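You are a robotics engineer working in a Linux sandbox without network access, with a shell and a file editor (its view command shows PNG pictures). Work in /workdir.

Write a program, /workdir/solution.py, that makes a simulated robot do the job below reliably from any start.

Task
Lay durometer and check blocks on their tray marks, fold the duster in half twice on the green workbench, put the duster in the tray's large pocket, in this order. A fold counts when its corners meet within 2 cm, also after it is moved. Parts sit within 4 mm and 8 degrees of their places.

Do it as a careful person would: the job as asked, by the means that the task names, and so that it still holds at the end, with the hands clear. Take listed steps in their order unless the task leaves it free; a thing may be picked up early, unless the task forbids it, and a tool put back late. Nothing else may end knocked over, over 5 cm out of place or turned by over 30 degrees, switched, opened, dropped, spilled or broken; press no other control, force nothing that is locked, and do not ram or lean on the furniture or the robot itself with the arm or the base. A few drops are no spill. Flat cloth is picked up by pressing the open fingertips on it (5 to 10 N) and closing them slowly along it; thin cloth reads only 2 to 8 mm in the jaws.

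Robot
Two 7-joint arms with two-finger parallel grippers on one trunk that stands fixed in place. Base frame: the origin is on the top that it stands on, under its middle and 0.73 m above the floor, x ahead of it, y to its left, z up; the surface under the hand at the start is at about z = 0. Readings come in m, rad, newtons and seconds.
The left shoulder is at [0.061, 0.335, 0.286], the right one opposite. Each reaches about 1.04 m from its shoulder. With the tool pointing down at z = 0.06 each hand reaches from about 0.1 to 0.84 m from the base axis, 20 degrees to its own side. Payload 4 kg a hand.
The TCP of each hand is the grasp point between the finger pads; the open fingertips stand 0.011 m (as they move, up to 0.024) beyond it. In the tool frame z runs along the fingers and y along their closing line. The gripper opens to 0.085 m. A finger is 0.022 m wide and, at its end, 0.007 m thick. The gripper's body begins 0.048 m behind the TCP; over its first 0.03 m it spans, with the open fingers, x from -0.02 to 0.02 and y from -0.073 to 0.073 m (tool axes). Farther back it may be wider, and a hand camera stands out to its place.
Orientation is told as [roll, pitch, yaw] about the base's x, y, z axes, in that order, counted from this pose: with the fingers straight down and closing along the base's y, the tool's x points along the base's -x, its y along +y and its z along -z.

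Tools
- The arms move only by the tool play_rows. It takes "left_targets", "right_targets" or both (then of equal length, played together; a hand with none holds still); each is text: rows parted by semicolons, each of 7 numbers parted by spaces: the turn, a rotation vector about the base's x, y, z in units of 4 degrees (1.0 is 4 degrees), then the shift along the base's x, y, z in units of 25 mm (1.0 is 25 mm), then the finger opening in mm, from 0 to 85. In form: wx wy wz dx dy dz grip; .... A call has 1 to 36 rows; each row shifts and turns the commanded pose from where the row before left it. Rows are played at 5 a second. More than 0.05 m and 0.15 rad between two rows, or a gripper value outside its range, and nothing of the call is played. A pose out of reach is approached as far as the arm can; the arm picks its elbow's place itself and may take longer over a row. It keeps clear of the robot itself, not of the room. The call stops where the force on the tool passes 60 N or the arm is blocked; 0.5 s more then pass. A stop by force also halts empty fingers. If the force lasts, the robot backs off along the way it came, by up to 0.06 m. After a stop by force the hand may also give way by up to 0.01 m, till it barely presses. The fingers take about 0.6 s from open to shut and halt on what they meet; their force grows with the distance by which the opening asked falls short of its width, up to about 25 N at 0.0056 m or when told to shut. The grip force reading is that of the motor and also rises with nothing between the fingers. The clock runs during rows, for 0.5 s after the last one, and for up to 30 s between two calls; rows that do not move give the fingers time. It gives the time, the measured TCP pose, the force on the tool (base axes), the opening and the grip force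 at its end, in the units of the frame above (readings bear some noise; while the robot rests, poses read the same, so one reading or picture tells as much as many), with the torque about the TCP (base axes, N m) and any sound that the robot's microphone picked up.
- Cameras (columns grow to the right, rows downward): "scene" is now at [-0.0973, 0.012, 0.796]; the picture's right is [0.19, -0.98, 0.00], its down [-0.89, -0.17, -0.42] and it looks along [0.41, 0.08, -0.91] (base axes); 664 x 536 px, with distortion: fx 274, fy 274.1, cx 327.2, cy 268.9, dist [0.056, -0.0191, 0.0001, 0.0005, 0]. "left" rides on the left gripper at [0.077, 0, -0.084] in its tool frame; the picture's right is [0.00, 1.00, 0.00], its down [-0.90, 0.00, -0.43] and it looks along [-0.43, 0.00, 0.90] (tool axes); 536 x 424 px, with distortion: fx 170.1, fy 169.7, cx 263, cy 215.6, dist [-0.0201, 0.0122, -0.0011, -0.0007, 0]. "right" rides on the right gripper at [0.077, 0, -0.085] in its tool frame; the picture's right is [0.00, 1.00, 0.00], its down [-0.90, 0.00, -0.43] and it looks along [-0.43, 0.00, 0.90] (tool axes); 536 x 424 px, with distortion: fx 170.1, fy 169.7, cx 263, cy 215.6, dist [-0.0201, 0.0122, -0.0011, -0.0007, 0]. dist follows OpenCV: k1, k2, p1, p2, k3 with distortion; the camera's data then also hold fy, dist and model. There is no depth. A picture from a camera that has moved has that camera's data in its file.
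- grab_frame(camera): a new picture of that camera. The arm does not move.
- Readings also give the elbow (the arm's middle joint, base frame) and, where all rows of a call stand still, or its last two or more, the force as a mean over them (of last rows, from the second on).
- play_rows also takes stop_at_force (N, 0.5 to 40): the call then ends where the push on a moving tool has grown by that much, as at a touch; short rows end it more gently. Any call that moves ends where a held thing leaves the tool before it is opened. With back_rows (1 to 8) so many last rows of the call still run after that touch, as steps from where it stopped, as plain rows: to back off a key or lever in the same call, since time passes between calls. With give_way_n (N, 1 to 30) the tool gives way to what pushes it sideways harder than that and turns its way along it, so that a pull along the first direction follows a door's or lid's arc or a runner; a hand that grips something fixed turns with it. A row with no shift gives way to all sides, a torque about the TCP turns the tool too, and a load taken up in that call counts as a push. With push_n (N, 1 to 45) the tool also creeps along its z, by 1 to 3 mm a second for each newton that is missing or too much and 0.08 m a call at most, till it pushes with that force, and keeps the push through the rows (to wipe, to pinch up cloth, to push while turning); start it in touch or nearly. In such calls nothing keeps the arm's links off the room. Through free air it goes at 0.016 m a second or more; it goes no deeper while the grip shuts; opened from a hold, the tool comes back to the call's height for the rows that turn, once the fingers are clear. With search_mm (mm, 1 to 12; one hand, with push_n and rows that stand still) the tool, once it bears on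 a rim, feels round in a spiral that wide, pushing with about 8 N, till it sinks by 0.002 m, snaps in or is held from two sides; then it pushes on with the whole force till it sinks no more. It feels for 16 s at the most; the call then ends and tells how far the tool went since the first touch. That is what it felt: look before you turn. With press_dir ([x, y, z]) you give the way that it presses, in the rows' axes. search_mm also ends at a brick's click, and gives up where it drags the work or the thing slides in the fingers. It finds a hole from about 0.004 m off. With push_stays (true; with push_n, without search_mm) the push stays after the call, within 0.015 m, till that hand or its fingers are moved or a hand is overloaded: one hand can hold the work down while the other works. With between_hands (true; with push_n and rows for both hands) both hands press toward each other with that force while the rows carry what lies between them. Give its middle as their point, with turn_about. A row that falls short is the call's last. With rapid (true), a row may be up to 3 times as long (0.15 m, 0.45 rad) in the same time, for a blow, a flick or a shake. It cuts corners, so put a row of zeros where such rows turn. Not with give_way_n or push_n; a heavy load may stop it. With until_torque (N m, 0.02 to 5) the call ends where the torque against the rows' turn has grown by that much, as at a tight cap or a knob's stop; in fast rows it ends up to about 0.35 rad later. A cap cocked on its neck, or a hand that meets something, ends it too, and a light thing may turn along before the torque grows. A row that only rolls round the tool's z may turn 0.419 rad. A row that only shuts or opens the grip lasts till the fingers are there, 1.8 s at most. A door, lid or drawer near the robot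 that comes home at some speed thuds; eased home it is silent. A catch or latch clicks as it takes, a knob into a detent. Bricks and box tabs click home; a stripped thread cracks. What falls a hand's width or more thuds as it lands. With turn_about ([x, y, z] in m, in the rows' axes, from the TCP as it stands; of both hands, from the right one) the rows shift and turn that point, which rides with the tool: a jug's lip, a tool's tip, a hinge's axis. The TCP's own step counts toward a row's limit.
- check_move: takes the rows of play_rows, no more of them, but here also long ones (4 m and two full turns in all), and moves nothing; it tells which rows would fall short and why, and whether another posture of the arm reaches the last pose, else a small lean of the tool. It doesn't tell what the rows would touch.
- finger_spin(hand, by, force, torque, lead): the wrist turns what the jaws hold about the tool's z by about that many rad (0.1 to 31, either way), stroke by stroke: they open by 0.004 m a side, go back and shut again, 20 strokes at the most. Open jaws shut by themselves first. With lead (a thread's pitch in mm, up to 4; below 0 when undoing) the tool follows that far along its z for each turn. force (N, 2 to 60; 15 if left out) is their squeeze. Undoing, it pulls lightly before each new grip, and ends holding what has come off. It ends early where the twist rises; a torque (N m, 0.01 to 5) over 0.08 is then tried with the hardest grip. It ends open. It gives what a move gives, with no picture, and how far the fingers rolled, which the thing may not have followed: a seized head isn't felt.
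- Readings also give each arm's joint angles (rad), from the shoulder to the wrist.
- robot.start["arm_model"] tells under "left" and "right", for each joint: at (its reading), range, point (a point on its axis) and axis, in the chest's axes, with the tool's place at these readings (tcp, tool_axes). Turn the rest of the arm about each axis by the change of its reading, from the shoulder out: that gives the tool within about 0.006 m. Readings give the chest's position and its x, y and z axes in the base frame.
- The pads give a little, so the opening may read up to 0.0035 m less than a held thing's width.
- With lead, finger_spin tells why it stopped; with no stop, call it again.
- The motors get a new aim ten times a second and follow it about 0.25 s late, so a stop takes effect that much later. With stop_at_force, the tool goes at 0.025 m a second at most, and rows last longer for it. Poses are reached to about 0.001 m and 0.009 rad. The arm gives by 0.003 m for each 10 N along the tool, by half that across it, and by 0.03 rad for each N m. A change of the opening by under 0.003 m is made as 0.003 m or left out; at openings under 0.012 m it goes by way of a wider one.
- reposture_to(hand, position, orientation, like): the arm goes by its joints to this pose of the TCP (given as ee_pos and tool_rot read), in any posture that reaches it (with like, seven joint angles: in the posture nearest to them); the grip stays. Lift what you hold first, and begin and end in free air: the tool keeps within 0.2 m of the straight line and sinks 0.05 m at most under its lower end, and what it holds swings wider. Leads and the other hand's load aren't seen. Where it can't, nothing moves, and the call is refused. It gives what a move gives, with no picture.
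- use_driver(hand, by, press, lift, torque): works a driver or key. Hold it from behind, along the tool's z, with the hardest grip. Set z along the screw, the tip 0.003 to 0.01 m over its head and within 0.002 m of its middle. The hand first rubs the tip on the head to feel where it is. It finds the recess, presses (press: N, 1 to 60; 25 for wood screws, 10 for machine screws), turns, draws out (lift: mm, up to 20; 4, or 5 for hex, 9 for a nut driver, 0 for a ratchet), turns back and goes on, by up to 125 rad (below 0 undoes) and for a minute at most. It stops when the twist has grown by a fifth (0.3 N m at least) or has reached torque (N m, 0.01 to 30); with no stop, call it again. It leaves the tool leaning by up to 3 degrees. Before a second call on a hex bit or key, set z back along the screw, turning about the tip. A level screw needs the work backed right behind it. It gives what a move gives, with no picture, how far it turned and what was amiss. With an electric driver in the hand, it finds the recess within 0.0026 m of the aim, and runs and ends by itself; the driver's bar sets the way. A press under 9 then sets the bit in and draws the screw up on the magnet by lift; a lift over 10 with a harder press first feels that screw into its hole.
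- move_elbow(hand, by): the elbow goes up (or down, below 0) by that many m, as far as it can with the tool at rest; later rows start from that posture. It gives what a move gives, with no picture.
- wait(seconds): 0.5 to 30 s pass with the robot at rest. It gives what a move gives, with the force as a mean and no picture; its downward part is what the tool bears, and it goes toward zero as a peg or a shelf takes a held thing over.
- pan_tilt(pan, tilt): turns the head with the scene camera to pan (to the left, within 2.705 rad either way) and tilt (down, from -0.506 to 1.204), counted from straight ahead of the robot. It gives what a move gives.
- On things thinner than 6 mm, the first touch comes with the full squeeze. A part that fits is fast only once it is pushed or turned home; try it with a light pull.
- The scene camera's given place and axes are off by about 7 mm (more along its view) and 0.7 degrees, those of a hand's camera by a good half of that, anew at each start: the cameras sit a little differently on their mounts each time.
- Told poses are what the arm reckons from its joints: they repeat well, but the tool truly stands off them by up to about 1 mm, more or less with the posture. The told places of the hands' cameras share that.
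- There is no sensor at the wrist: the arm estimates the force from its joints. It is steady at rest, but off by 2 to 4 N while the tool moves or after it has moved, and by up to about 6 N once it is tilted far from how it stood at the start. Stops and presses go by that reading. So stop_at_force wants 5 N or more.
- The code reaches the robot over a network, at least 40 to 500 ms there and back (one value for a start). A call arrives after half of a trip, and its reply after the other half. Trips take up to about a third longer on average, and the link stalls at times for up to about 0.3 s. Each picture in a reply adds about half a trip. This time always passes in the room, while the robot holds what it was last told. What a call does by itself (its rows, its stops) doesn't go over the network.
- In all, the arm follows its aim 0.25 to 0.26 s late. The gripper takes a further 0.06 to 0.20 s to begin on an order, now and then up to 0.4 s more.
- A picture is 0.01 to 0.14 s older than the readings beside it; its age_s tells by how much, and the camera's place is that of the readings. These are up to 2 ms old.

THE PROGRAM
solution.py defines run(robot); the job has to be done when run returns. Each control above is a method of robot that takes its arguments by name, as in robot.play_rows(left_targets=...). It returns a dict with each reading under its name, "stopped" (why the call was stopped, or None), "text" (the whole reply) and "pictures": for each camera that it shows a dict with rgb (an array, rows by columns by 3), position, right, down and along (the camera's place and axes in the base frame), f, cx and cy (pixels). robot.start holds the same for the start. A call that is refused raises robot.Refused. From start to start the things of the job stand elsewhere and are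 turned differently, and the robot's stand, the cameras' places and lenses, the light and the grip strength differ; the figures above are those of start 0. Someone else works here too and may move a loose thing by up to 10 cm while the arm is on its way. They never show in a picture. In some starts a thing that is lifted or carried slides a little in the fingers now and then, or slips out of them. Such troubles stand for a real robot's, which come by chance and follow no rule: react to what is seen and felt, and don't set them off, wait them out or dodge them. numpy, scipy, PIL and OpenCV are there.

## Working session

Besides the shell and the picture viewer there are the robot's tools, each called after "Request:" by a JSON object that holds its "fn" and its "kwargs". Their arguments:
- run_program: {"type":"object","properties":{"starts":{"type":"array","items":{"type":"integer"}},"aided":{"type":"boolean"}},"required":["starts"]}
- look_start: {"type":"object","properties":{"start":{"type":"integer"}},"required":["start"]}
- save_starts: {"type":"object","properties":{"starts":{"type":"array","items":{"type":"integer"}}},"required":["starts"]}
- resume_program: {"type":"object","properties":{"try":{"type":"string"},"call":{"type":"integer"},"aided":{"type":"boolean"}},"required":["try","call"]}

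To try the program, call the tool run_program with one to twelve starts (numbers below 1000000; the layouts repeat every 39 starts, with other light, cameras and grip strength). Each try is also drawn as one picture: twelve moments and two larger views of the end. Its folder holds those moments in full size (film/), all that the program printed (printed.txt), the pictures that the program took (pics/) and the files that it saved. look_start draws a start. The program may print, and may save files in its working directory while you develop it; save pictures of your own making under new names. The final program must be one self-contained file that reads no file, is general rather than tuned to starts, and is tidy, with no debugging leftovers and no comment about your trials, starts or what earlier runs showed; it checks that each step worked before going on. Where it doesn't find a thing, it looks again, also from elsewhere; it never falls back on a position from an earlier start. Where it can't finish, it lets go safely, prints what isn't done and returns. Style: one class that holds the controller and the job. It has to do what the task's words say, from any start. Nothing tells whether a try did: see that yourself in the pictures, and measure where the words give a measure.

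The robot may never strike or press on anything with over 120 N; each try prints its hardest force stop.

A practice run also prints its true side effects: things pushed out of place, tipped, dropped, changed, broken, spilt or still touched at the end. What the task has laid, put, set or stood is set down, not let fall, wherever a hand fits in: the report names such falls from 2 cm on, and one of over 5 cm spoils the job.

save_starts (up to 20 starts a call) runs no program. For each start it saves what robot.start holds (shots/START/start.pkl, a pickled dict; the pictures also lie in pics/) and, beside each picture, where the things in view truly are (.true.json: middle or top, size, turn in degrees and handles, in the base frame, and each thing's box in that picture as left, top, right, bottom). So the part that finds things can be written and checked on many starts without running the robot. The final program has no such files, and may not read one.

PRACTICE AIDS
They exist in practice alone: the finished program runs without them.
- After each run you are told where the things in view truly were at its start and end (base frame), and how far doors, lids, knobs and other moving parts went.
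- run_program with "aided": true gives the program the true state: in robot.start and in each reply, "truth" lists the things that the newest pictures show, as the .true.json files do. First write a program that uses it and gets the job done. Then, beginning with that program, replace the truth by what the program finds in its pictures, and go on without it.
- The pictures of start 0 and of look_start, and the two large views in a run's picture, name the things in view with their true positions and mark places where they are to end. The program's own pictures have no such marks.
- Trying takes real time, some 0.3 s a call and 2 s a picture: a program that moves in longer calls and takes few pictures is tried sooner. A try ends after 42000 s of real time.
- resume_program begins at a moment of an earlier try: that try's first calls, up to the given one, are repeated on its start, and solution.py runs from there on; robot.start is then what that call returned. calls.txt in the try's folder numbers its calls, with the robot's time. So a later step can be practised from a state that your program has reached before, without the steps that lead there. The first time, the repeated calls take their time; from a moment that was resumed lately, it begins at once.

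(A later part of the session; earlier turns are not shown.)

```bash
cd /workdir; mkdir -p v; python3 -c "
import pickle,cv2,numpy as np
for b in range(0,39,6):
    ims=[]
    for s in range(b,b+6):
        s=min(s,38)
        d=pickle.load(open(f'shots/{s}/start.pkl','rb'))
        im=d['pictures']['scene']['rgb'][:,:,::-1].copy()
        im=cv2.resize(im,(664,536))
        cv2.putText(im,str(s),(10,30),0,1,(0,0,255),2)
        ims.append(im)
    cv2.imwrite(f'v/sc{b}.png',np.vstack([np.hstack(ims[:3]),np.hstack(ims[3:])]))
"

```

```text
(no output)
```

View /workdir/v/sc0.png

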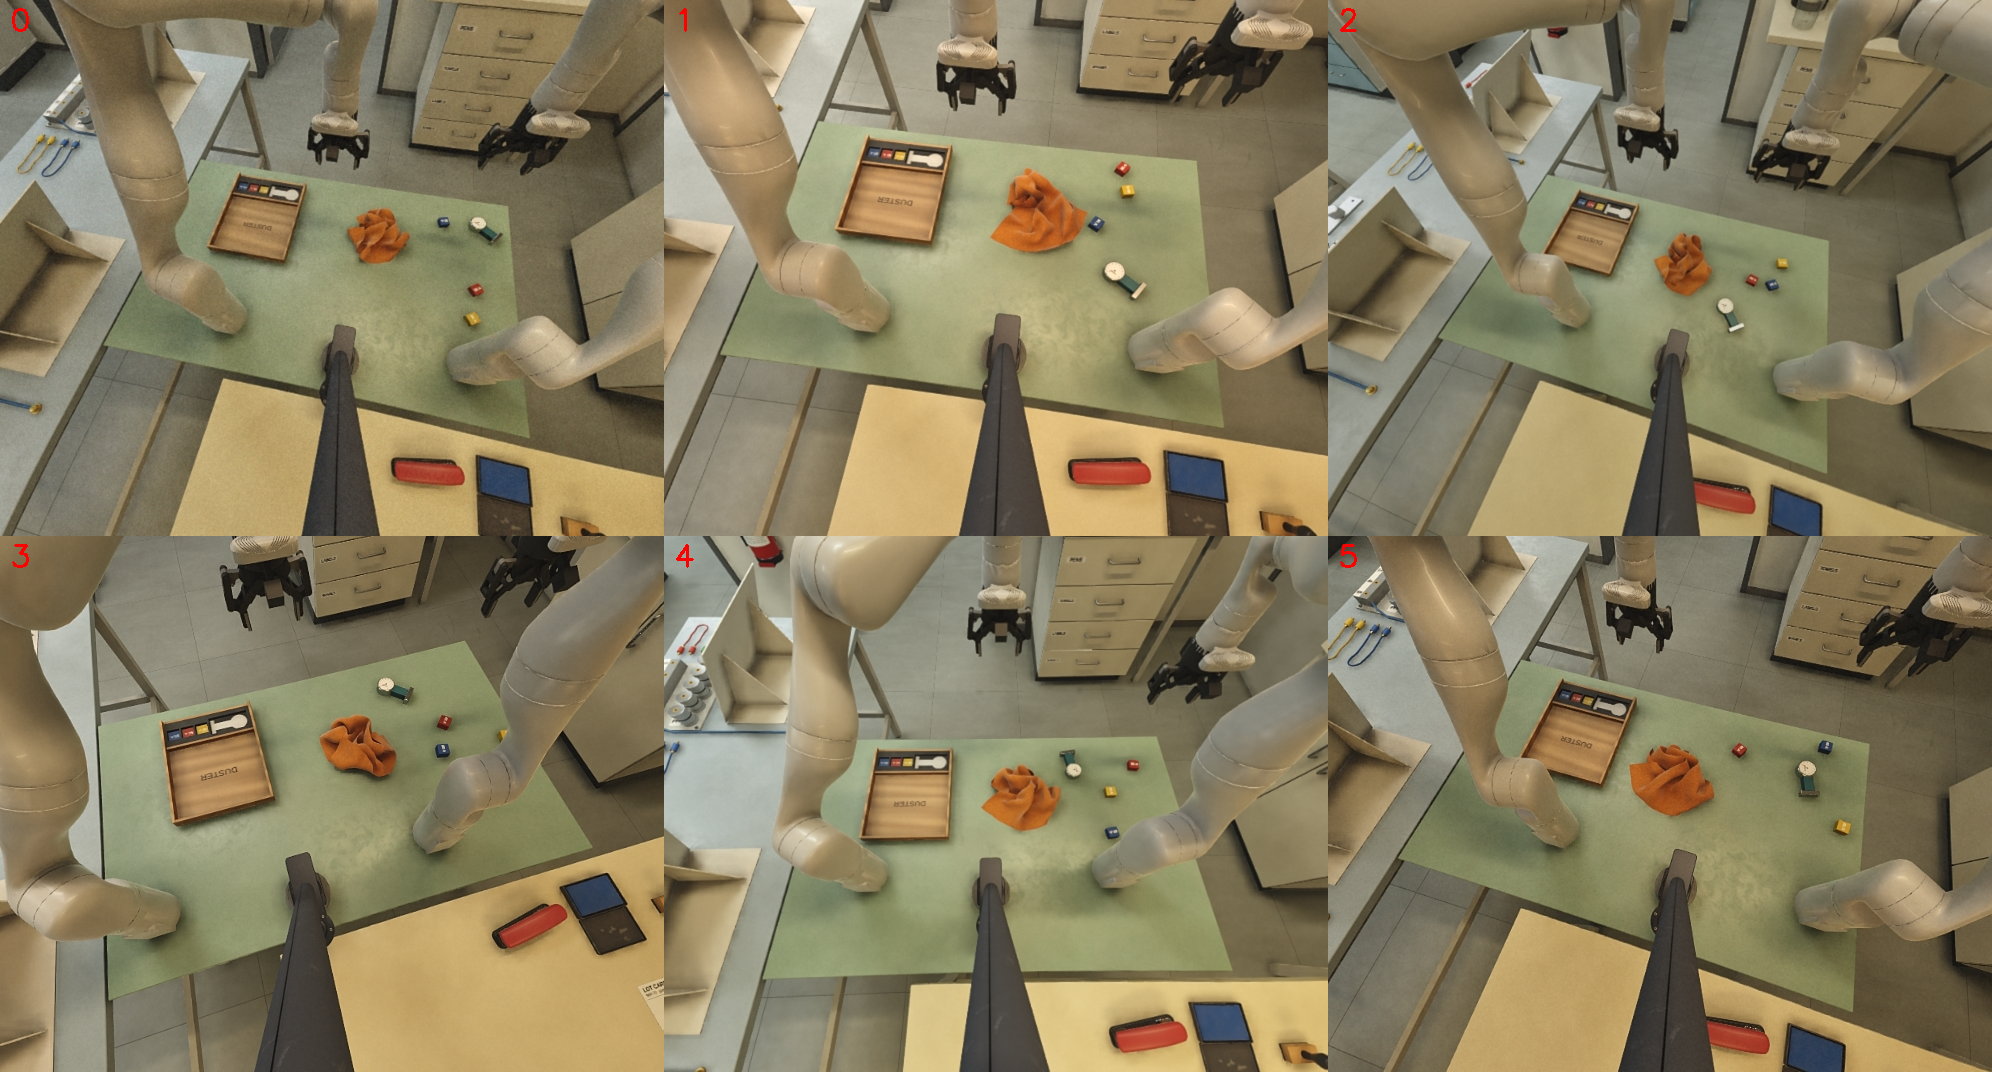

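View /workdir/v/sc6.png

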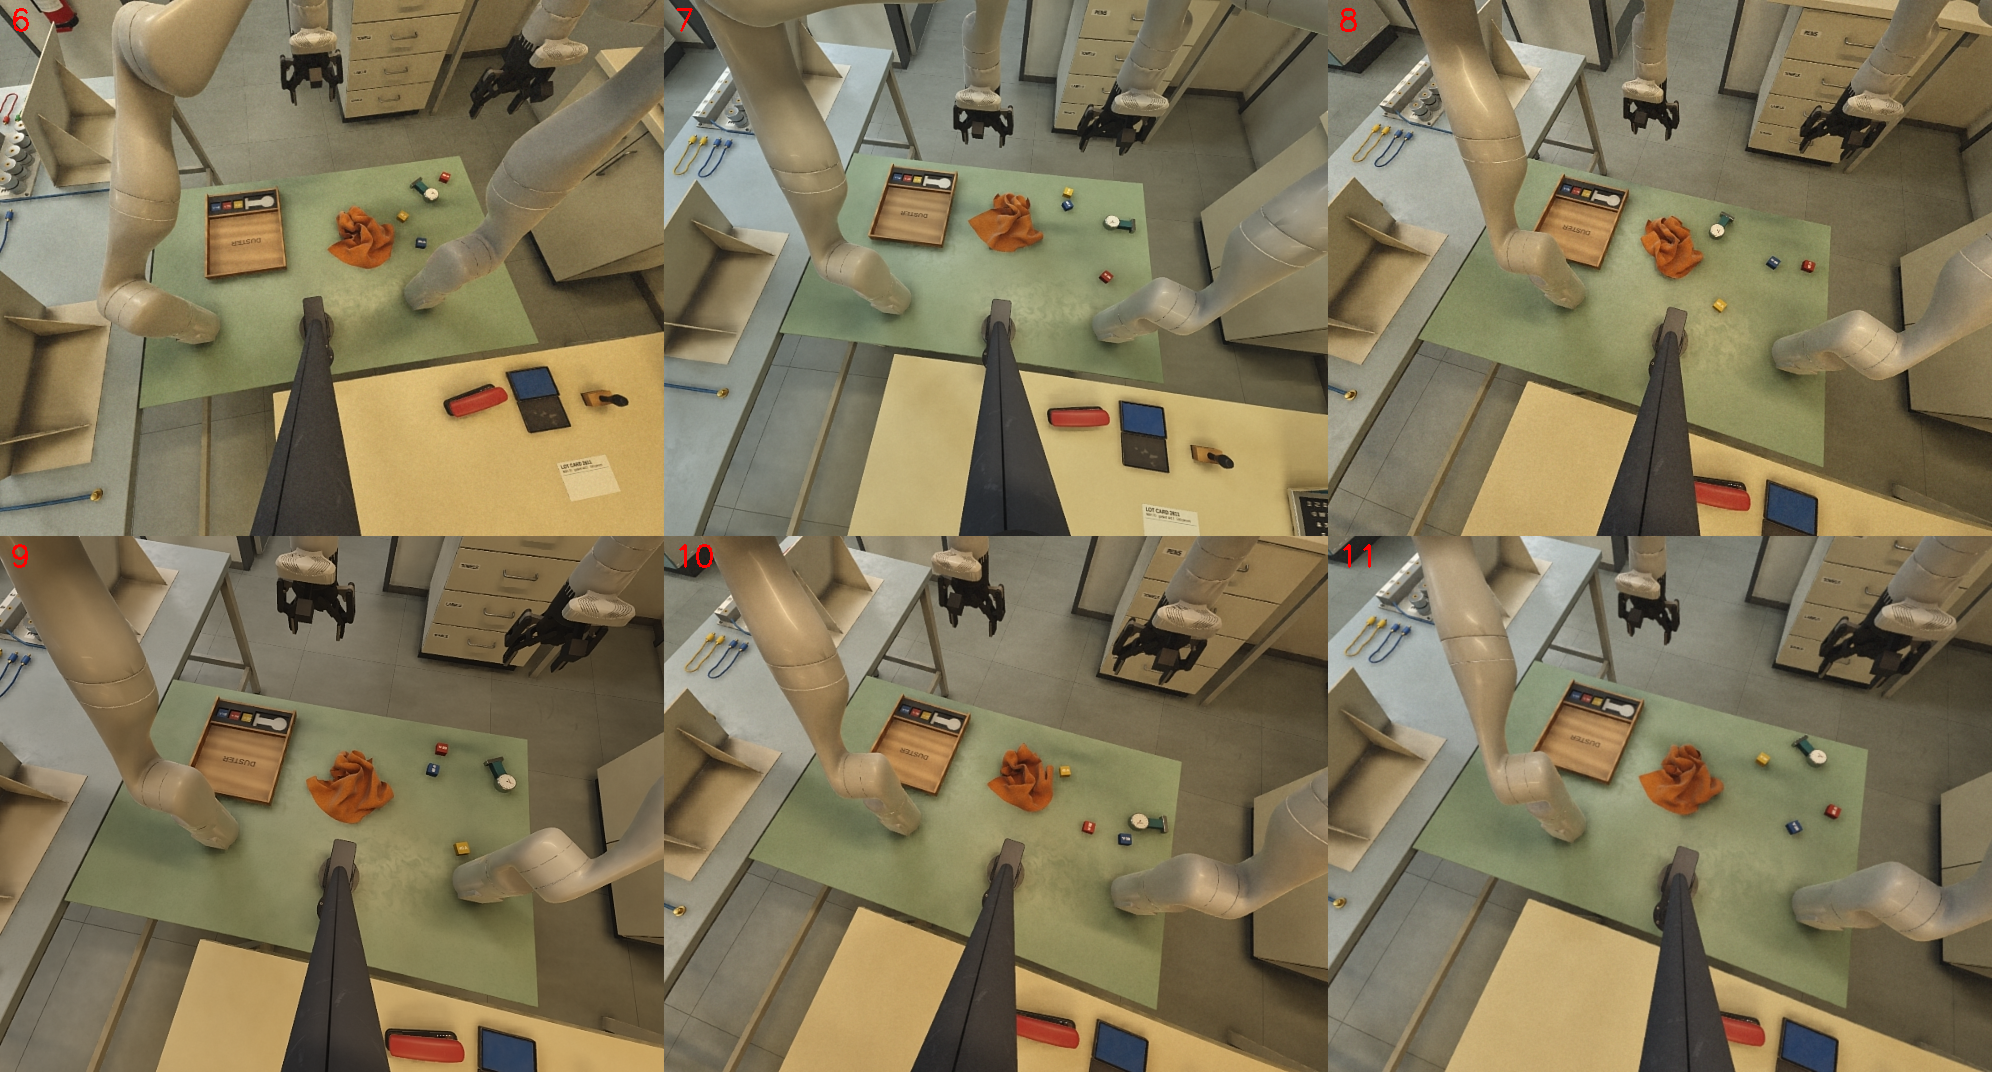

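Request:
{"fn": "look_start", "kwargs": {"start": 3}}

```text
t: 0.0
left_ee_pos: [0.4534, -0.0759, 0.3494]
left_tool_rot: [0.0, 0.0, 0.0]
left_contact_force: [0.0, 0.0, 0.0]
left_wrist_torque: [0.0, 0.0, 0.0]
left_width: 0.0853
left_grasp_force: 0.1
left_joint angles: [0.827, 0.644, 0.068, 0.81, -0.04, 1.689, 2.365]
left_elbow: [0.2349, 0.1479, 0.6221]
right_ee_pos: [0.3844, -0.5315, 0.3197]
right_tool_rot: [0.0, 0.0, 0.0]
right_contact_force: [0.0, 0.0, 0.0]
right_wrist_torque: [0.0, 0.0, 0.0]
right_width: 0.0853
right_grasp_force: 0.0
right_joint angles: [-0.068, 0.19, 0.604, 1.634, -0.11, 1.351, -2.456]
right_elbow: [0.1431, -0.3421, 0.698]
chest position: [-0.0001, 0.0, 0.2858]
chest axes: [[1.0, 0.0004, 0.0], [-0.0004, 1.0, 0.0], [0.0, 0.0, 1.0]]
head pan, tilt: [-0.283, 1.183]
pictures: runs/003_start3/pics/000_scene.png, runs/003_start3/pics/000_right.png, runs/003_start3/pics/000_left.png
```

```bash
cd /workdir; python3 -c "
import pickle,cv2,numpy as np
ims=[]
for s in [1,3,6,36]:
    d=pickle.load(open(f'shots/{s}/start.pkl','rb'))
    ims.append(np.hstack([cv2.resize(d['pictures'][c]['rgb'][:260,:,::-1],None,fx=1.7,fy=1.7,interpolation=cv2.INTER_CUBIC) for c in ['left','right']]))
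cv2.imwrite('v/a.png',np.vstack(ims))
for s in range(39):
    d=pickle.load(open(f'shots/{s}/start.pkl','rb'))
    p=d['pictures']
    print(s,d['left_ee_pos'],d['right_ee_pos'],d['head pan, tilt'],p['scene']['position'],p['scene']['f'],p['left']['f'],p['right']['f'],p['scene']['rgb'].shape,p['left']['rgb'].shape, d['chest position'], d['left_elbow'])
"

```

```text
0 [0.4494, 0.0958, 0.2583] [0.4622, -0.2863, 0.3003] [0.188, 1.14] [-0.0973  0.012   0.796 ] 274.0 170.1 170.1 (536, 664, 3) (424, 536, 3) [-0.0, 0.0, 0.2859] [0.2329, 0.3, 0.668]
1 [0.4449, 0.1151, 0.2862] [0.46, -0.2895, 0.3373] [0.138, 1.201] [-0.1017  0.008   0.7924] 335.4 170.1 170.1 (536, 664, 3) (424, 536, 3) [0.0, 0.0001, 0.2859] [0.2311, 0.3338, 0.6702]
2 [0.4177, 0.193, 0.3264] [0.4414, -0.1281, 0.3259] [0.3, 1.129] [-0.0983  0.019   0.7967] 256.5 170.1 170.1 (536, 664, 3) (424, 536, 3) [0.0002, -0.0, 0.2857] [0.154, 0.3549, 0.6951]
3 [0.4534, -0.0759, 0.3494] [0.3844, -0.5315, 0.3197] [-0.283, 1.183] [-0.1021 -0.0168  0.7934] 330.7 170.1 170.1 (536, 664, 3) (424, 536, 3) [-0.0001, 0.0, 0.2858] [0.2349, 0.1479, 0.6221]
4 [0.5418, -0.0259, 0.316] [0.4255, -0.4463, 0.2685] [-0.016, 1.133] [-0.0957 -0.001   0.7965] 284.5 170.1 170.1 (536, 664, 3) (424, 536, 3) [-0.0001, -0.0001, 0.2859] [0.304, 0.1751, 0.5909]
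5 [0.4888, 0.2381, 0.2513] [0.4759, -0.2626, 0.3354] [0.298, 1.201] [-0.1037  0.0173  0.7924] 311.1 170.1 170.1 (536, 664, 3) (424, 536, 3) [0.0001, 0.0001, 0.2857] [0.2258, 0.3719, 0.6702]
6 [0.5381, -0.0747, 0.3147] [0.3976, -0.4853, 0.3375] [-0.152, 1.215] [-0.1031 -0.0087  0.7915] 258.8 170.1 170.1 (536, 664, 3) (424, 536, 3) [-0.0, -0.0001, 0.2858] [0.322, 0.144, 0.5569]
7 [0.4494, 0.0992, 0.2864] [0.4175, -0.1935, 0.3277] [0.124, 1.201] [-0.1013  0.0073  0.7916] 258.1 170.1 170.1 (536, 664, 3) (424, 536, 3) [0.0001, 0.0, 0.2857] [0.2259, 0.3078, 0.6721]
8 [0.5072, 0.1955, 0.2433] [0.4891, -0.2369, 0.3008] [0.278, 1.201] [-0.1034  0.016   0.7924] 264.8 170.1 170.1 (536, 664, 3) (424, 536, 3) [-0.0, 0.0002, 0.2857] [0.2639, 0.368, 0.652]
9 [0.4376, 0.1412, 0.3339] [0.4565, -0.2956, 0.3164] [0.192, 1.201] [-0.1022  0.0113  0.7924] 304.4 170.1 170.1 (536, 664, 3) (424, 536, 3) [0.0, -0.0001, 0.2857] [0.1872, 0.3262, 0.687]
10 [0.483, 0.2484, 0.3233] [0.4386, -0.1391, 0.3443] [0.316, 1.201] [-0.104   0.0182  0.7923] 277.2 170.1 170.1 (536, 664, 3) (424, 536, 3) [0.0, 0.0003, 0.2857] [0.2071, 0.391, 0.6749]
11 [0.5312, 0.2555, 0.2428] [0.4224, -0.1801, 0.3495] [0.321, 1.183] [-0.1029  0.019   0.7934] 294.4 170.1 170.1 (536, 664, 3) (424, 536, 3) [-0.0, 0.0001, 0.2859] [0.3099, 0.475, 0.592]
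12 [0.4335, 0.154, 0.3227] [0.4752, -0.264, 0.3011] [0.312, 1.201] [-0.104   0.018   0.7924] 311.7 170.1 170.1 (536, 664, 3) (424, 536, 3) [0.0002, 0.0001, 0.2858] [0.186, 0.3399, 0.687]
13 [0.3732, -0.0507, 0.2738] [0.4743, -0.5251, 0.2607] [-0.253, 1.18] [-0.1014 -0.0152  0.7935] 279.1 170.1 170.1 (536, 664, 3) (424, 536, 3) [0.0001, 0.0001, 0.2859] [0.1748, 0.181, 0.6621]
14 [0.3744, 0.0308, 0.269] [0.4638, -0.3639, 0.3039] [0.075, 1.143] [-0.0967  0.0048  0.7959] 318.2 170.1 170.1 (536, 664, 3) (424, 536, 3) [-0.0, 0.0001, 0.2858] [0.2002, 0.2721, 0.6781]
15 [0.5407, -0.05, 0.3206] [0.442, -0.5459, 0.2723] [-0.113, 1.201] [-0.1015 -0.0066  0.7923] 293.3 170.1 170.1 (536, 664, 3) (424, 536, 3) [0.0001, -0.0, 0.2859] [0.311, 0.1578, 0.5761]
16 [0.3666, 0.0844, 0.3471] [0.4718, -0.2702, 0.2722] [0.101, 1.201] [-0.1014  0.0059  0.7924] 282.9 170.1 170.1 (536, 664, 3) (424, 536, 3) [-0.0001, 0.0001, 0.2858] [0.1399, 0.299, 0.698]
17 [0.4434, 0.1209, 0.273] [0.4972, -0.2199, 0.2627] [0.323, 1.201] [-0.1042  0.0186  0.7924] 313.6 170.1 170.1 (536, 664, 3) (424, 536, 3) [-0.0001, 0.0001, 0.286] [0.214, 0.3149, 0.6767]
18 [0.5408, 0.0473, 0.3303] [0.5211, -0.4204, 0.272] [-0.052, 1.208] [-0.1018 -0.0031  0.792 ] 321.8 170.1 170.1 (536, 664, 3) (424, 536, 3) [-0.0001, 0.0002, 0.2859] [0.2918, 0.238, 0.624]
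19 [0.5049, 0.1999, 0.2522] [0.4042, -0.2183, 0.28] [0.236, 1.196] [-0.1024  0.0138  0.7926] 326.0 170.1 170.1 (536, 664, 3) (424, 536, 3) [0.0, 0.0, 0.2858] [0.2711, 0.3929, 0.6438]
20 [0.4422, 0.1246, 0.2743] [0.4222, -0.1822, 0.308] [0.316, 1.201] [-0.104   0.0182  0.7923] 310.4 170.1 170.1 (536, 664, 3) (424, 536, 3) [0.0, -0.0002, 0.2859] [0.2109, 0.3159, 0.678]
21 [0.5375, 0.0788, 0.3286] [0.4107, -0.3556, 0.3245] [0.044, 1.201] [-0.1012  0.0025  0.7924] 269.2 170.1 170.1 (536, 664, 3) (424, 536, 3) [-0.0001, -0.0002, 0.2857] [0.2899, 0.2729, 0.633]
22 [0.4463, 0.1104, 0.2556] [0.4914, -0.2333, 0.3236] [0.152, 1.124] [-0.0958  0.0097  0.7971] 324.5 170.1 170.1 (536, 664, 3) (424, 536, 3) [0.0, 0.0, 0.2858] [0.2239, 0.3049, 0.672]
23 [0.5427, 0.0318, 0.3485] [0.4999, -0.4095, 0.27] [0.042, 1.204] [-0.1015  0.0024  0.7922] 275.6 170.1 170.1 (536, 664, 3) (424, 536, 3) [0.0, 0.0, 0.2858] [0.298, 0.2262, 0.6169]
24 [0.4524, 0.0824, 0.3257] [0.4875, -0.394, 0.2467] [0.075, 1.134] [-0.0961  0.0047  0.7964] 253.9 170.1 170.1 (536, 664, 3) (424, 536, 3) [0.0001, 0.0, 0.2857] [0.2149, 0.2851, 0.6739]
25 [0.432, 0.1563, 0.3308] [0.4256, -0.1737, 0.3299] [0.213, 1.154] [-0.0989  0.0132  0.7952] 289.0 170.1 170.1 (536, 664, 3) (424, 536, 3) [0.0002, 0.0001, 0.2858] [0.1792, 0.3368, 0.6889]
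26 [0.5363, 0.087, 0.3178] [0.4625, -0.2857, 0.2707] [0.03, 1.183] [-0.0997  0.0018  0.7934] 252.8 170.1 170.1 (536, 664, 3) (424, 536, 3) [-0.0, 0.0, 0.2857] [0.2898, 0.2821, 0.6351]
27 [0.4283, 0.1679, 0.2752] [0.4595, -0.291, 0.3133] [0.202, 1.201] [-0.1023  0.0117  0.7924] 301.4 170.1 170.1 (536, 664, 3) (424, 536, 3) [0.0001, -0.0, 0.2859] [0.1901, 0.3469, 0.686]
28 [0.5204, 0.1558, 0.2452] [0.4618, -0.287, 0.2687] [0.152, 1.171] [-0.0995  0.0092  0.7941] 254.1 170.1 170.1 (536, 664, 3) (424, 536, 3) [-0.0001, 0.0001, 0.2858] [0.2859, 0.3471, 0.6399]
29 [0.4153, 0.1969, 0.286] [0.5161, -0.2651, 0.2961] [0.234, 1.201] [-0.1027  0.0136  0.7924] 269.1 170.1 170.1 (536, 664, 3) (424, 536, 3) [0.0, 0.0001, 0.2858] [0.157, 0.3459, 0.6951]
30 [0.4405, 0.1303, 0.2667] [0.4445, -0.3132, 0.2741] [0.22, 1.189] [-0.1016  0.013   0.7931] 257.1 170.1 170.1 (536, 664, 3) (424, 536, 3) [0.0, 0.0001, 0.2858] [0.2109, 0.3191, 0.6779]
31 [0.4267, 0.171, 0.3091] [0.4404, -0.1334, 0.3106] [0.33, 1.201] [-0.1043  0.019   0.7924] 273.4 170.1 170.1 (536, 664, 3) (424, 536, 3) [-0.0, -0.0001, 0.2857] [0.174, 0.344, 0.6909]
32 [0.4316, 0.1583, 0.2742] [0.4086, -0.2115, 0.2933] [0.307, 1.201] [-0.1039  0.0178  0.7924] 297.4 170.1 170.1 (536, 664, 3) (424, 536, 3) [0.0001, -0.0, 0.2858] [0.192, 0.335, 0.6848]
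33 [0.4487, 0.1012, 0.2427] [0.4358, -0.3247, 0.3015] [0.234, 1.173] [-0.1005  0.0141  0.7941] 259.3 170.1 170.1 (536, 664, 3) (424, 536, 3) [-0.0, -0.0, 0.2859] [0.2368, 0.303, 0.6668]
34 [0.5063, 0.1976, 0.2571] [0.4397, -0.1356, 0.3326] [0.363, 1.169] [-0.1026  0.0218  0.7942] 254.1 170.1 170.1 (536, 664, 3) (424, 536, 3) [0.0, -0.0001, 0.2859] [0.2717, 0.3931, 0.644]
35 [0.4521, 0.0845, 0.2793] [0.4604, -0.2874, 0.315] [0.141, 1.201] [-0.1017  0.0082  0.7924] 325.1 170.1 170.1 (536, 664, 3) (424, 536, 3) [-0.0, 0.0, 0.2859] [0.231, 0.2938, 0.6691]
36 [0.4509, -0.0898, 0.302] [0.461, -0.595, 0.2542] [-0.34, 1.201] [-0.1045 -0.0197  0.7924] 264.6 170.1 170.1 (536, 664, 3) (424, 536, 3) [-0.0001, -0.0001, 0.2858] [0.2412, 0.144, 0.6169]
37 [0.372, -0.0525, 0.2821] [0.4204, -0.4653, 0.2935] [-0.026, 1.206] [-0.1017 -0.0016  0.792 ] 261.2 170.1 170.1 (536, 664, 3) (424, 536, 3) [-0.0001, -0.0001, 0.2857] [0.1751, 0.1831, 0.6631]
38 [0.5425, 0.0302, 0.3182] [0.4016, -0.3669, 0.3415] [0.075, 1.201] [-0.1013  0.0045  0.7923] 302.1 170.1 170.1 (536, 664, 3) (424, 536, 3) [-0.0001, 0.0, 0.2857] [0.2992, 0.229, 0.6169]
```

View /workdir/v/a.png

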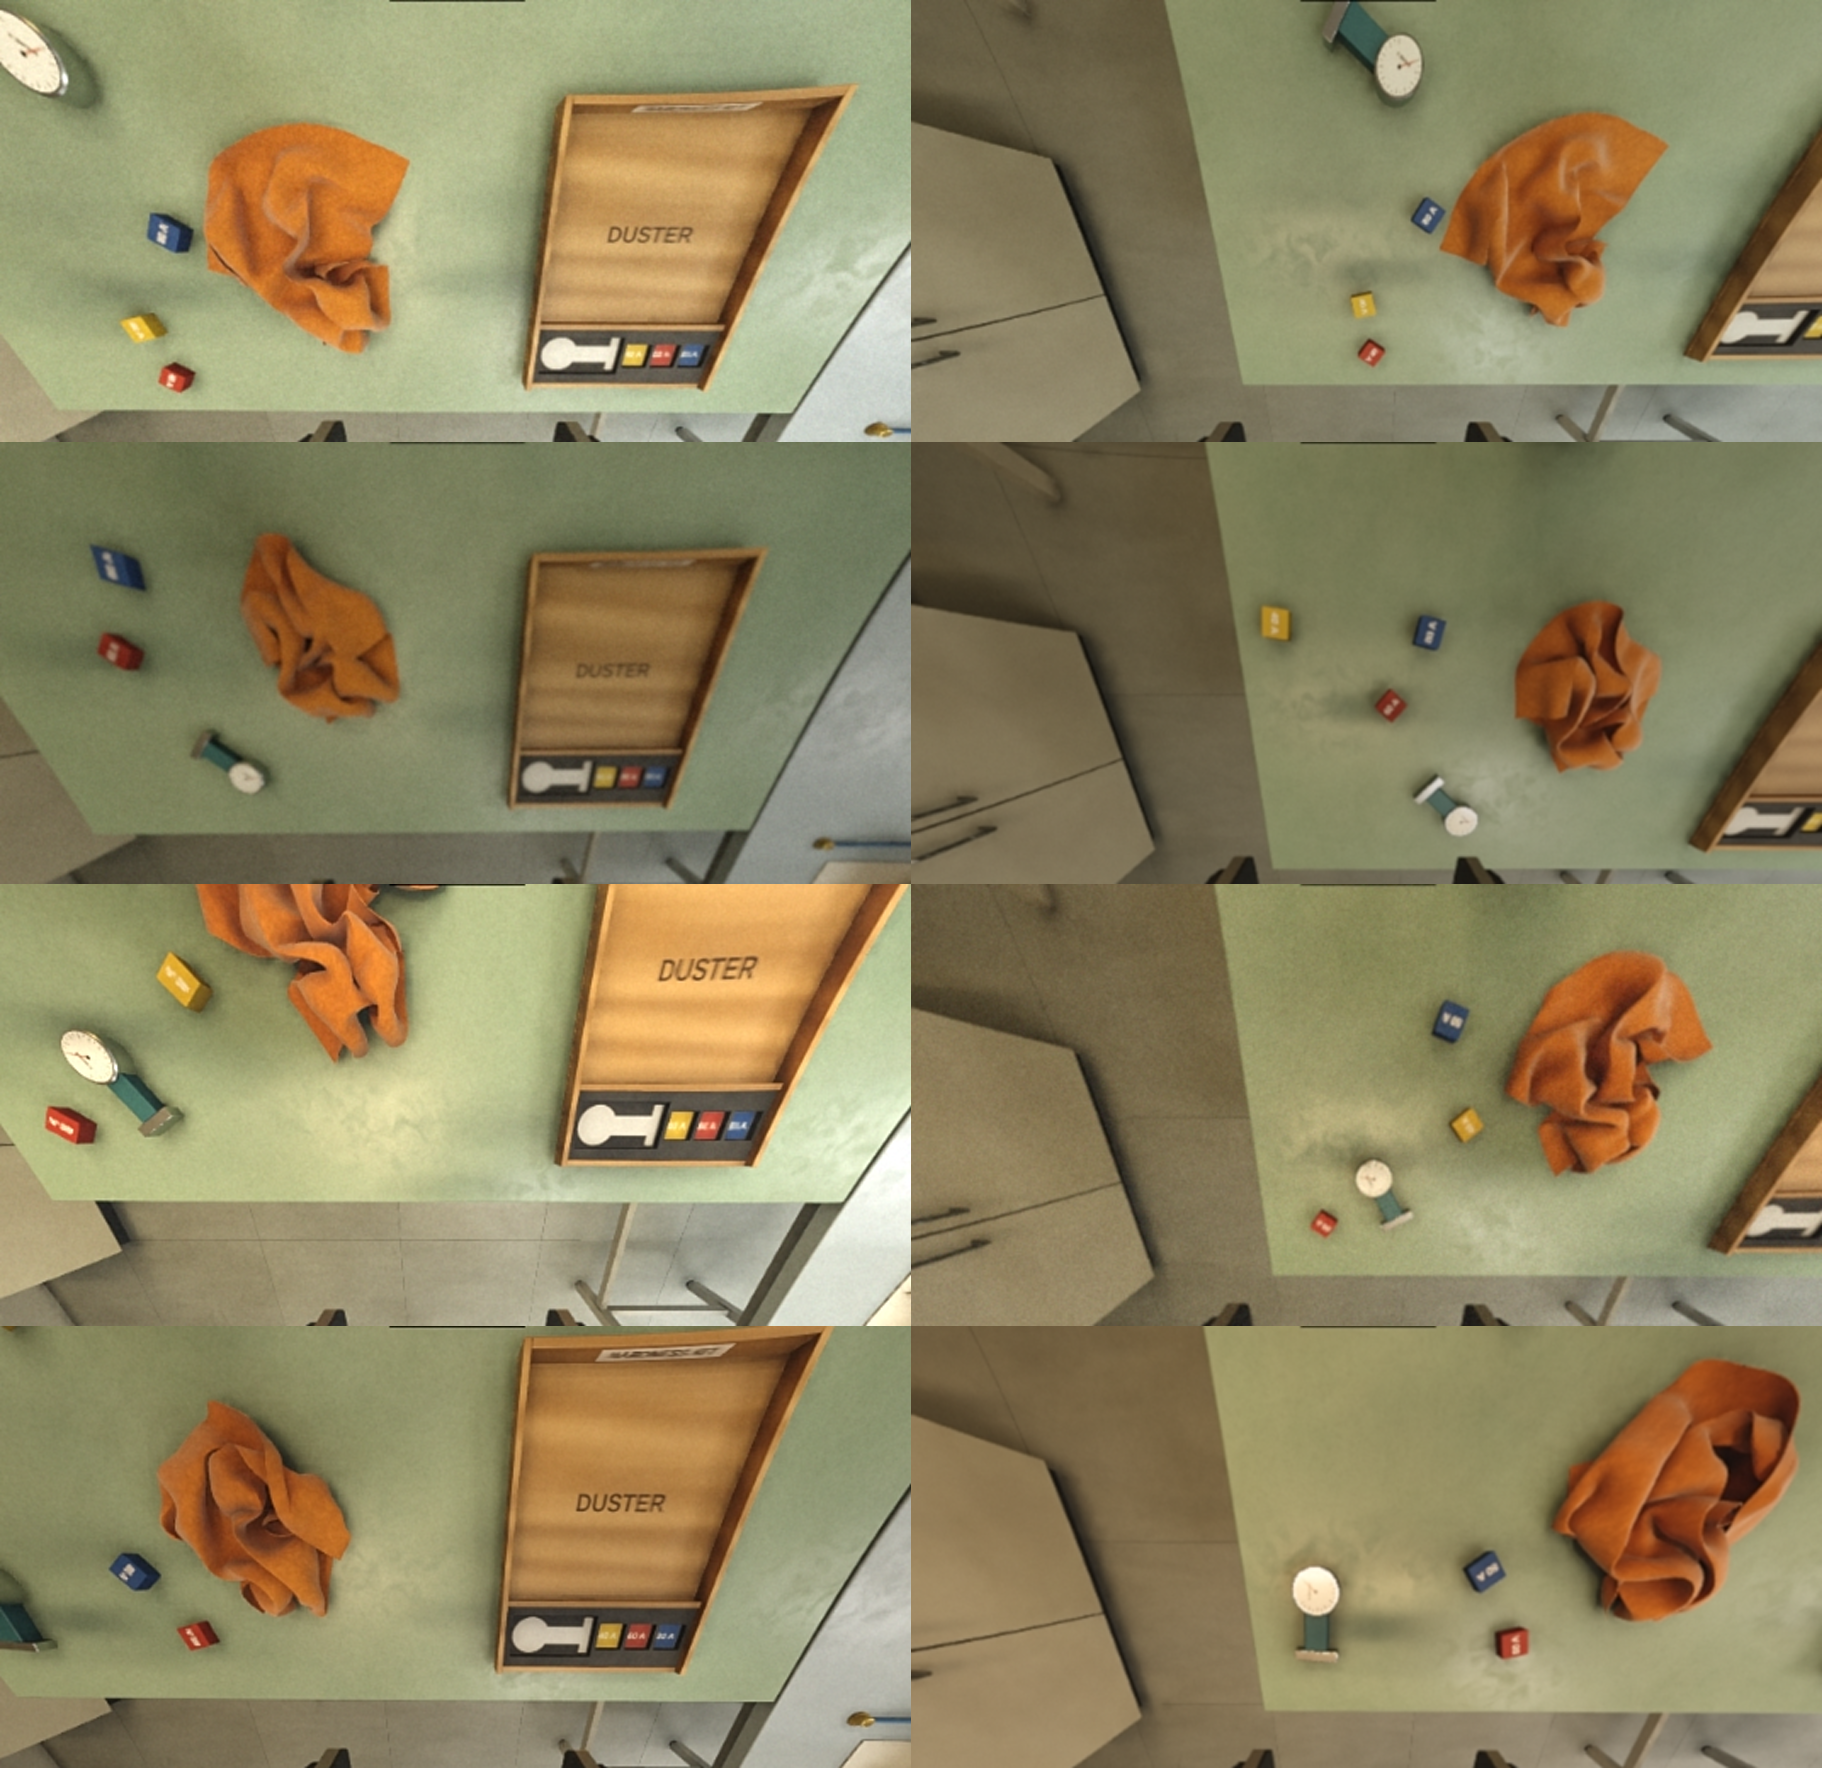

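View /workdir/runs/003_start3/pics/000_left.png

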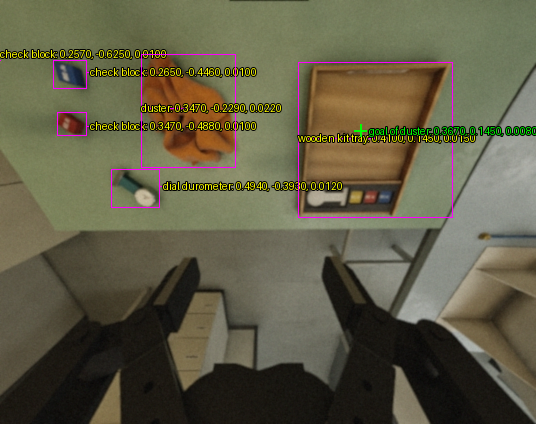

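```bash
mkdir -p /workdir/dev; cd /workdir; cat > dev/base.py <<'EOF'
import math, time, pickle
import numpy as np, cv2
from scipy.spatial.transform import Rotation as Rot
DOWN = np.diag([-1.0, 1.0, -1.0])
def ori(yaw=0.0, pitch=0.0, roll=0.0):
    return Rot.from_euler('xyz', [roll, pitch, yaw]).as_matrix() @ DOWN
class Base:
    def __init__(s, robot):
        s.robot = robot; s.last = robot.start
        s.grip = {h: robot.start[h + '_width'] * 1000 for h in ('left', 'right')}
        s.grip = {h: min(85, g) for h, g in s.grip.items()}
        s.n = 0; s.log = []
    def pos(s, h): return np.array(s.last[h + '_ee_pos'])
    def rot(s, h):
        r = s.last[h + '_tool_rot']; return ori(r[2], r[1], r[0])
    def truth(s, name): return [t for t in s.last.get('truth', []) if t['name'] == name]
    def play(s, rows, **kw):
        n = len(next(iter(rows.values())))
        for i in range(0, n, 36):
            a = {h + '_targets': ';'.join(' '.join('%.4f' % v for v in r) for r in rr[i:i + 36]) for h, rr in rows.items()}
            s.last = s.robot.play_rows(**a, **kw)
            if s.last['stopped']:
                print('stopped', s.last['stopped']); break
        return s.last
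    def move(s, goals, step=0.04, turn=0.12, hold=0, **kw):
        """goals: {hand: (pos, rot, grip)} or {hand: [list of them]}"""
        goals = {h: g if isinstance(g, list) else [g] for h, g in goals.items()}
        cur = {h: (s.pos(h), s.rot(h)) for h in goals}
        rows = {h: [] for h in goals}
        for k in range(max(len(g) for g in goals.values())):
            seg = {}; n = 1
            for h, g in goals.items():
                p, R, w = g[k] if k < len(g) else (None, None, None)
                p = cur[h][0] if p is None else np.array(p, float); R = cur[h][1] if R is None else R
                if w is not None: s.grip[h] = w
                d = p - cur[h][0]; rv = Rot.from_matrix(R @ cur[h][1].T).as_rotvec()
                n = max(n, math.ceil(np.linalg.norm(d) / step), math.ceil(np.linalg.norm(rv) / turn))
                seg[h] = (d, rv); cur[h] = (p, R)
            for h, (d, rv) in seg.items():
                rows[h] += [list(np.degrees(rv) / 4 / n) + list(d / 0.025 / n) + [s.grip[h]]] * n
        for h in rows: rows[h] += [[0] * 6 + [s.grip[h]]] * hold
        return s.play(rows, **kw)
    def fingers(s, ws, n=1, **kw):
        rows = {}
        for h, w in ws.items():
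            rows[h] = [[0] * 6 + [s.grip[h] + (w - s.grip[h]) * (i + 1) / n] for i in range(n)]; s.grip[h] = w
        return s.play(rows, **kw)
    def snap(s, cam, tag=''):
        r = s.robot.grab_frame(camera=cam); s.last = {**s.last, **r}
        pickle.dump({k: v for k, v in s.last.items()}, open('snap_%03d_%s_%s.pkl' % (s.n, cam, tag), 'wb')); s.n += 1
        return r['pictures'][cam]
    def show(s, tag, h):
        r = s.last
        print(tag, 't', r['t'], h, r[h + '_ee_pos'], r[h + '_tool_rot'], 'F', r[h + '_contact_force'], 'w', r[h + '_width'], r[h + '_grasp_force'], 'q', r[h + '_joint angles'])
EOF
cat > dev/e1.py <<'EOF'
def run(robot):
    b = Base(robot)
    print(robot.start['truth'])
    tray = np.array(b.truth('wooden kit tray')[0]['centre'])
    dur = b.truth('dial durometer')[0]; bl = b.truth('check block'); du = b.truth('duster')[0]
    t0=time.time()
    r = b.move({'left': ([tray[0] + 0.14, tray[1], 0.12], ori(0), 85), 'right': ([dur['centre'][0] + .02, dur['centre'][1], 0.08], ori(0), 85)})
    print(r.keys(), r['pictures'].keys(), r['text'], time.time()-t0)
    t0=time.time()
    r = robot.grab_frame(camera='left'); print(r.keys(), r['text'], time.time()-t0)
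    b.snap('left', 'tray'); b.snap('right', 'dur')
    b.move({'left': ([tray[0] + 0.15, tray[1] - 0.06, 0.06], ori(0), 85), 'right': ([bl[1]['centre'][0] + .03, bl[1]['centre'][1], 0.05], ori(0), 85)})
    b.snap('left', 'tray'); b.snap('right', 'red')
    b.move({'left': ([tray[0] + 0.15, tray[1] + 0.06, 0.06], ori(0), 85), 'right': ([bl[0]['centre'][0] + .03, bl[0]['centre'][1], 0.05], ori(0), 85)})
    b.snap('left', 'tray'); b.snap('right', 'yel')
    b.move({'left': ([tray[0] + 0.12, tray[1] + 0.06, 0.06], ori(math.pi/2), 85), 'right': ([bl[2]['centre'][0] + .03, bl[2]['centre'][1], 0.05], ori(0), 85)})
    b.snap('left', 'tray'); b.snap('right', 'blue')
    c = np.array(du['own_corners'][3])
    b.move({'left': ([0.4, tray[1], 0.25], ori(0), 85), 'right': [(b.pos('right') + [0, 0, .08], None, 40), ([c[0], c[1] + 0.025, 0.1], ori(0), 40)]})
    b.snap('right', 'corner')
    b.move({'right': ([c[0], c[1] + 0.015, 0.035], ori(0), 40)}); b.show('above', 'right')
    t0=time.time()
    r=b.move({'right': ([c[0], c[1] + 0.015, 0.0], ori(0), 40)}, step=0.004, stop_at_force=6); b.show('touch', 'right'); print(r['text'], time.time()-t0)
    b.snap('right', 'touch')
    r=b.fingers({'right': 0}, 8, push_n=7); b.show('shut', 'right'); print(r['text'])
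    b.snap('right', 'shut')
    t0=time.time()
    b.move({'right': ([0.38, -0.08, 0.62], ori(0), 0)}, step=0.03, hold=5); b.show('up', 'right'); print(time.time()-t0)
    b.snap('scene', 'hang'); print(b.truth('duster')); b.snap('left', 'hang'); b.snap('right', 'hang')
EOF
cat dev/base.py dev/e1.py > solution.py
```

```text
(no output)
```

Request:
{"fn": "run_program", "kwargs": {"starts": [0], "aided": true}}

```text
start 0: the program ran to its end; ended at 33 s after 24 calls; force stops 0; side effects: hk cloth is still touched; picture: runs/004_start0/film.png
truly, at the start (base frame, m): dial durometer middle [0.496, -0.39, 0.012], turned -127.0 degrees; check block middle [0.186, -0.348, 0.01], turned -147.0 degrees; check block middle [0.278, -0.361, 0.01], turned -57.0 degrees; check block middle [0.503, -0.263, 0.01], turned 106.0 degrees; duster middle [0.424, -0.053, 0.02], its own corners [[0.507, -0.083, 0.021], [0.476, 0.027, 0.001], [0.422, -0.005, 0.033], [0.398, -0.152, 0.001]], 25% lying open; green workbench top [0.27, 0.083, 0.0], turned 90.0 degrees; tray's large pocket top [0.367, 0.345, 0.008], turned 90.0 degrees; wooden kit tray middle [0.41, 0.345, 0.015], turned 90.0 degrees
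truly, at the end (base frame, m): dial durometer middle [0.496, -0.39, 0.012], turned -127.0 degrees; check block middle [0.186, -0.348, 0.01], turned -147.0 degrees; check block middle [0.278, -0.361, 0.01], turned -57.0 degrees; check block middle [0.503, -0.263, 0.01], turned 106.0 degrees; duster middle [0.382, -0.084, 0.363], its own corners [[0.373, -0.104, 0.309], [0.42, -0.038, 0.168], [0.308, -0.046, 0.251], [0.375, -0.091, 0.498]], 13% lying open; green workbench top [0.27, 0.083, 0.0], turned 90.0 degrees; tray's large pocket top [0.367, 0.345, 0.008], turned 90.0 degrees; wooden kit tray middle [0.41, 0.345, 0.015], turned 90.0 degrees

t: 22.1
left_ee_pos: [0.4005, 0.3443, 0.2503]
left_tool_rot: [0.004, 0.0, -0.003]
left_contact_force: [-1.3, 1.5, -0.9]
left_wrist_torque: [-0.08, -0.1, 0.06]
left_width: 0.0851
left_grasp_force: 0.1
left_joint angles: [-0.557, 0.19, -0.602, 1.881, 0.124, 1.108, 3.053]
left_elbow: [0.1209, 0.3751, 0.6999]
right_ee_pos: [0.3983, -0.137, 0.0243]
right_tool_rot: [0.003, 0.0, 0.0]
right_contact_force: [0.0, -2.0, 1.3]
right_wrist_torque: [0.2, 0.07, 0.08]
right_width: 0.04
right_grasp_force: 0.0
right_joint angles: [-0.227, 1.171, -1.285, 2.025, 1.311, 1.15, 1.457]
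right_elbow: [0.433, -0.426, 0.4553]
right joints allow a turn about the tool's z of: [6.283, -1.571]
chest position: [-0.0, 0.0, 0.2859]
chest axes: [[1.0, 0.0, 0.0], [0.0, 1.0, 0.0], [0.0, 0.0, 1.0]]
head pan, tilt: [0.188, 1.14]
stopped in row 5 (right hand): the force on the tool changed by as much as was asked; the commanded pose now lies on the row's line, as far along as the tool got 12.298305988311768
shut t 26.6 right [0.3982, -0.136, 0.0265] [0.01, -0.005, 0.0] F [-0.7, 0.0, 7.7] w 0.0077 15.3 q [-0.23, 1.166, -1.288, 2.028, 1.311, 1.145, 1.456]
t: 26.6
left_ee_pos: [0.4005, 0.3443, 0.2503]
left_tool_rot: [0.004, 0.0, -0.003]
left_contact_force: [-1.2, 1.4, -0.8]
left_mean force: [-1.15, 1.45, -1.07]
left_wrist_torque: [-0.06, -0.08, 0.06]
left_width: 0.0851
left_grasp_force: 0.0
left_joint angles: [-0.557, 0.19, -0.602, 1.881, 0.124, 1.108, 3.053]
left_elbow: [0.1209, 0.3751, 0.6999]
right_ee_pos: [0.3982, -0.136, 0.0265]
right_tool_rot: [0.01, -0.005, 0.0]
right_contact_force: [-0.7, 0.0, 7.7]
right_mean force: [-0.22, 0.06, 7.82]
right_wrist_torque: [0.18, 0.01, 0.04]
right_width: 0.0077
right_grasp_force: 15.3
right_joint angles: [-0.23, 1.166, -1.288, 2.028, 1.311, 1.145, 1.456]
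right_elbow: [0.4318, -0.4271, 0.4572]
right joints allow a turn about the tool's z of: [6.283, -1.571]
chest position: [-0.0, 0.0, 0.2859]
chest axes: [[1.0, 0.0, 0.0001], [0.0, 1.0, 0.0], [-0.0001, 0.0, 1.0]]
head pan, tilt: [0.188, 1.14]
up t 32.3 right [0.3834, -0.0905, 0.5212] [-0.005, 0.004, -0.002] F [0.1, -0.5, -1.1] w 0.004 6.0 q [0.494, 0.312, -0.26, 0.792, 0.091, 2.051, 2.44]
59.43022632598877
[{'name': 'duster', 'centre': [0.381, -0.084, 0.363], 'corners': [[0.321, -0.121, 0.242], [0.458, -0.156, 0.316], [0.457, -0.05, 0.222], [0.307, -0.045, 0.251]], 'top_z': 0.534, 'own_corners': [[0.372, -0.102, 0.309], [0.421, -0.04, 0.168], [0.307, -0.045, 0.251], [0.375, -0.091, 0.498]], 'lies_open': 0.13}]
```

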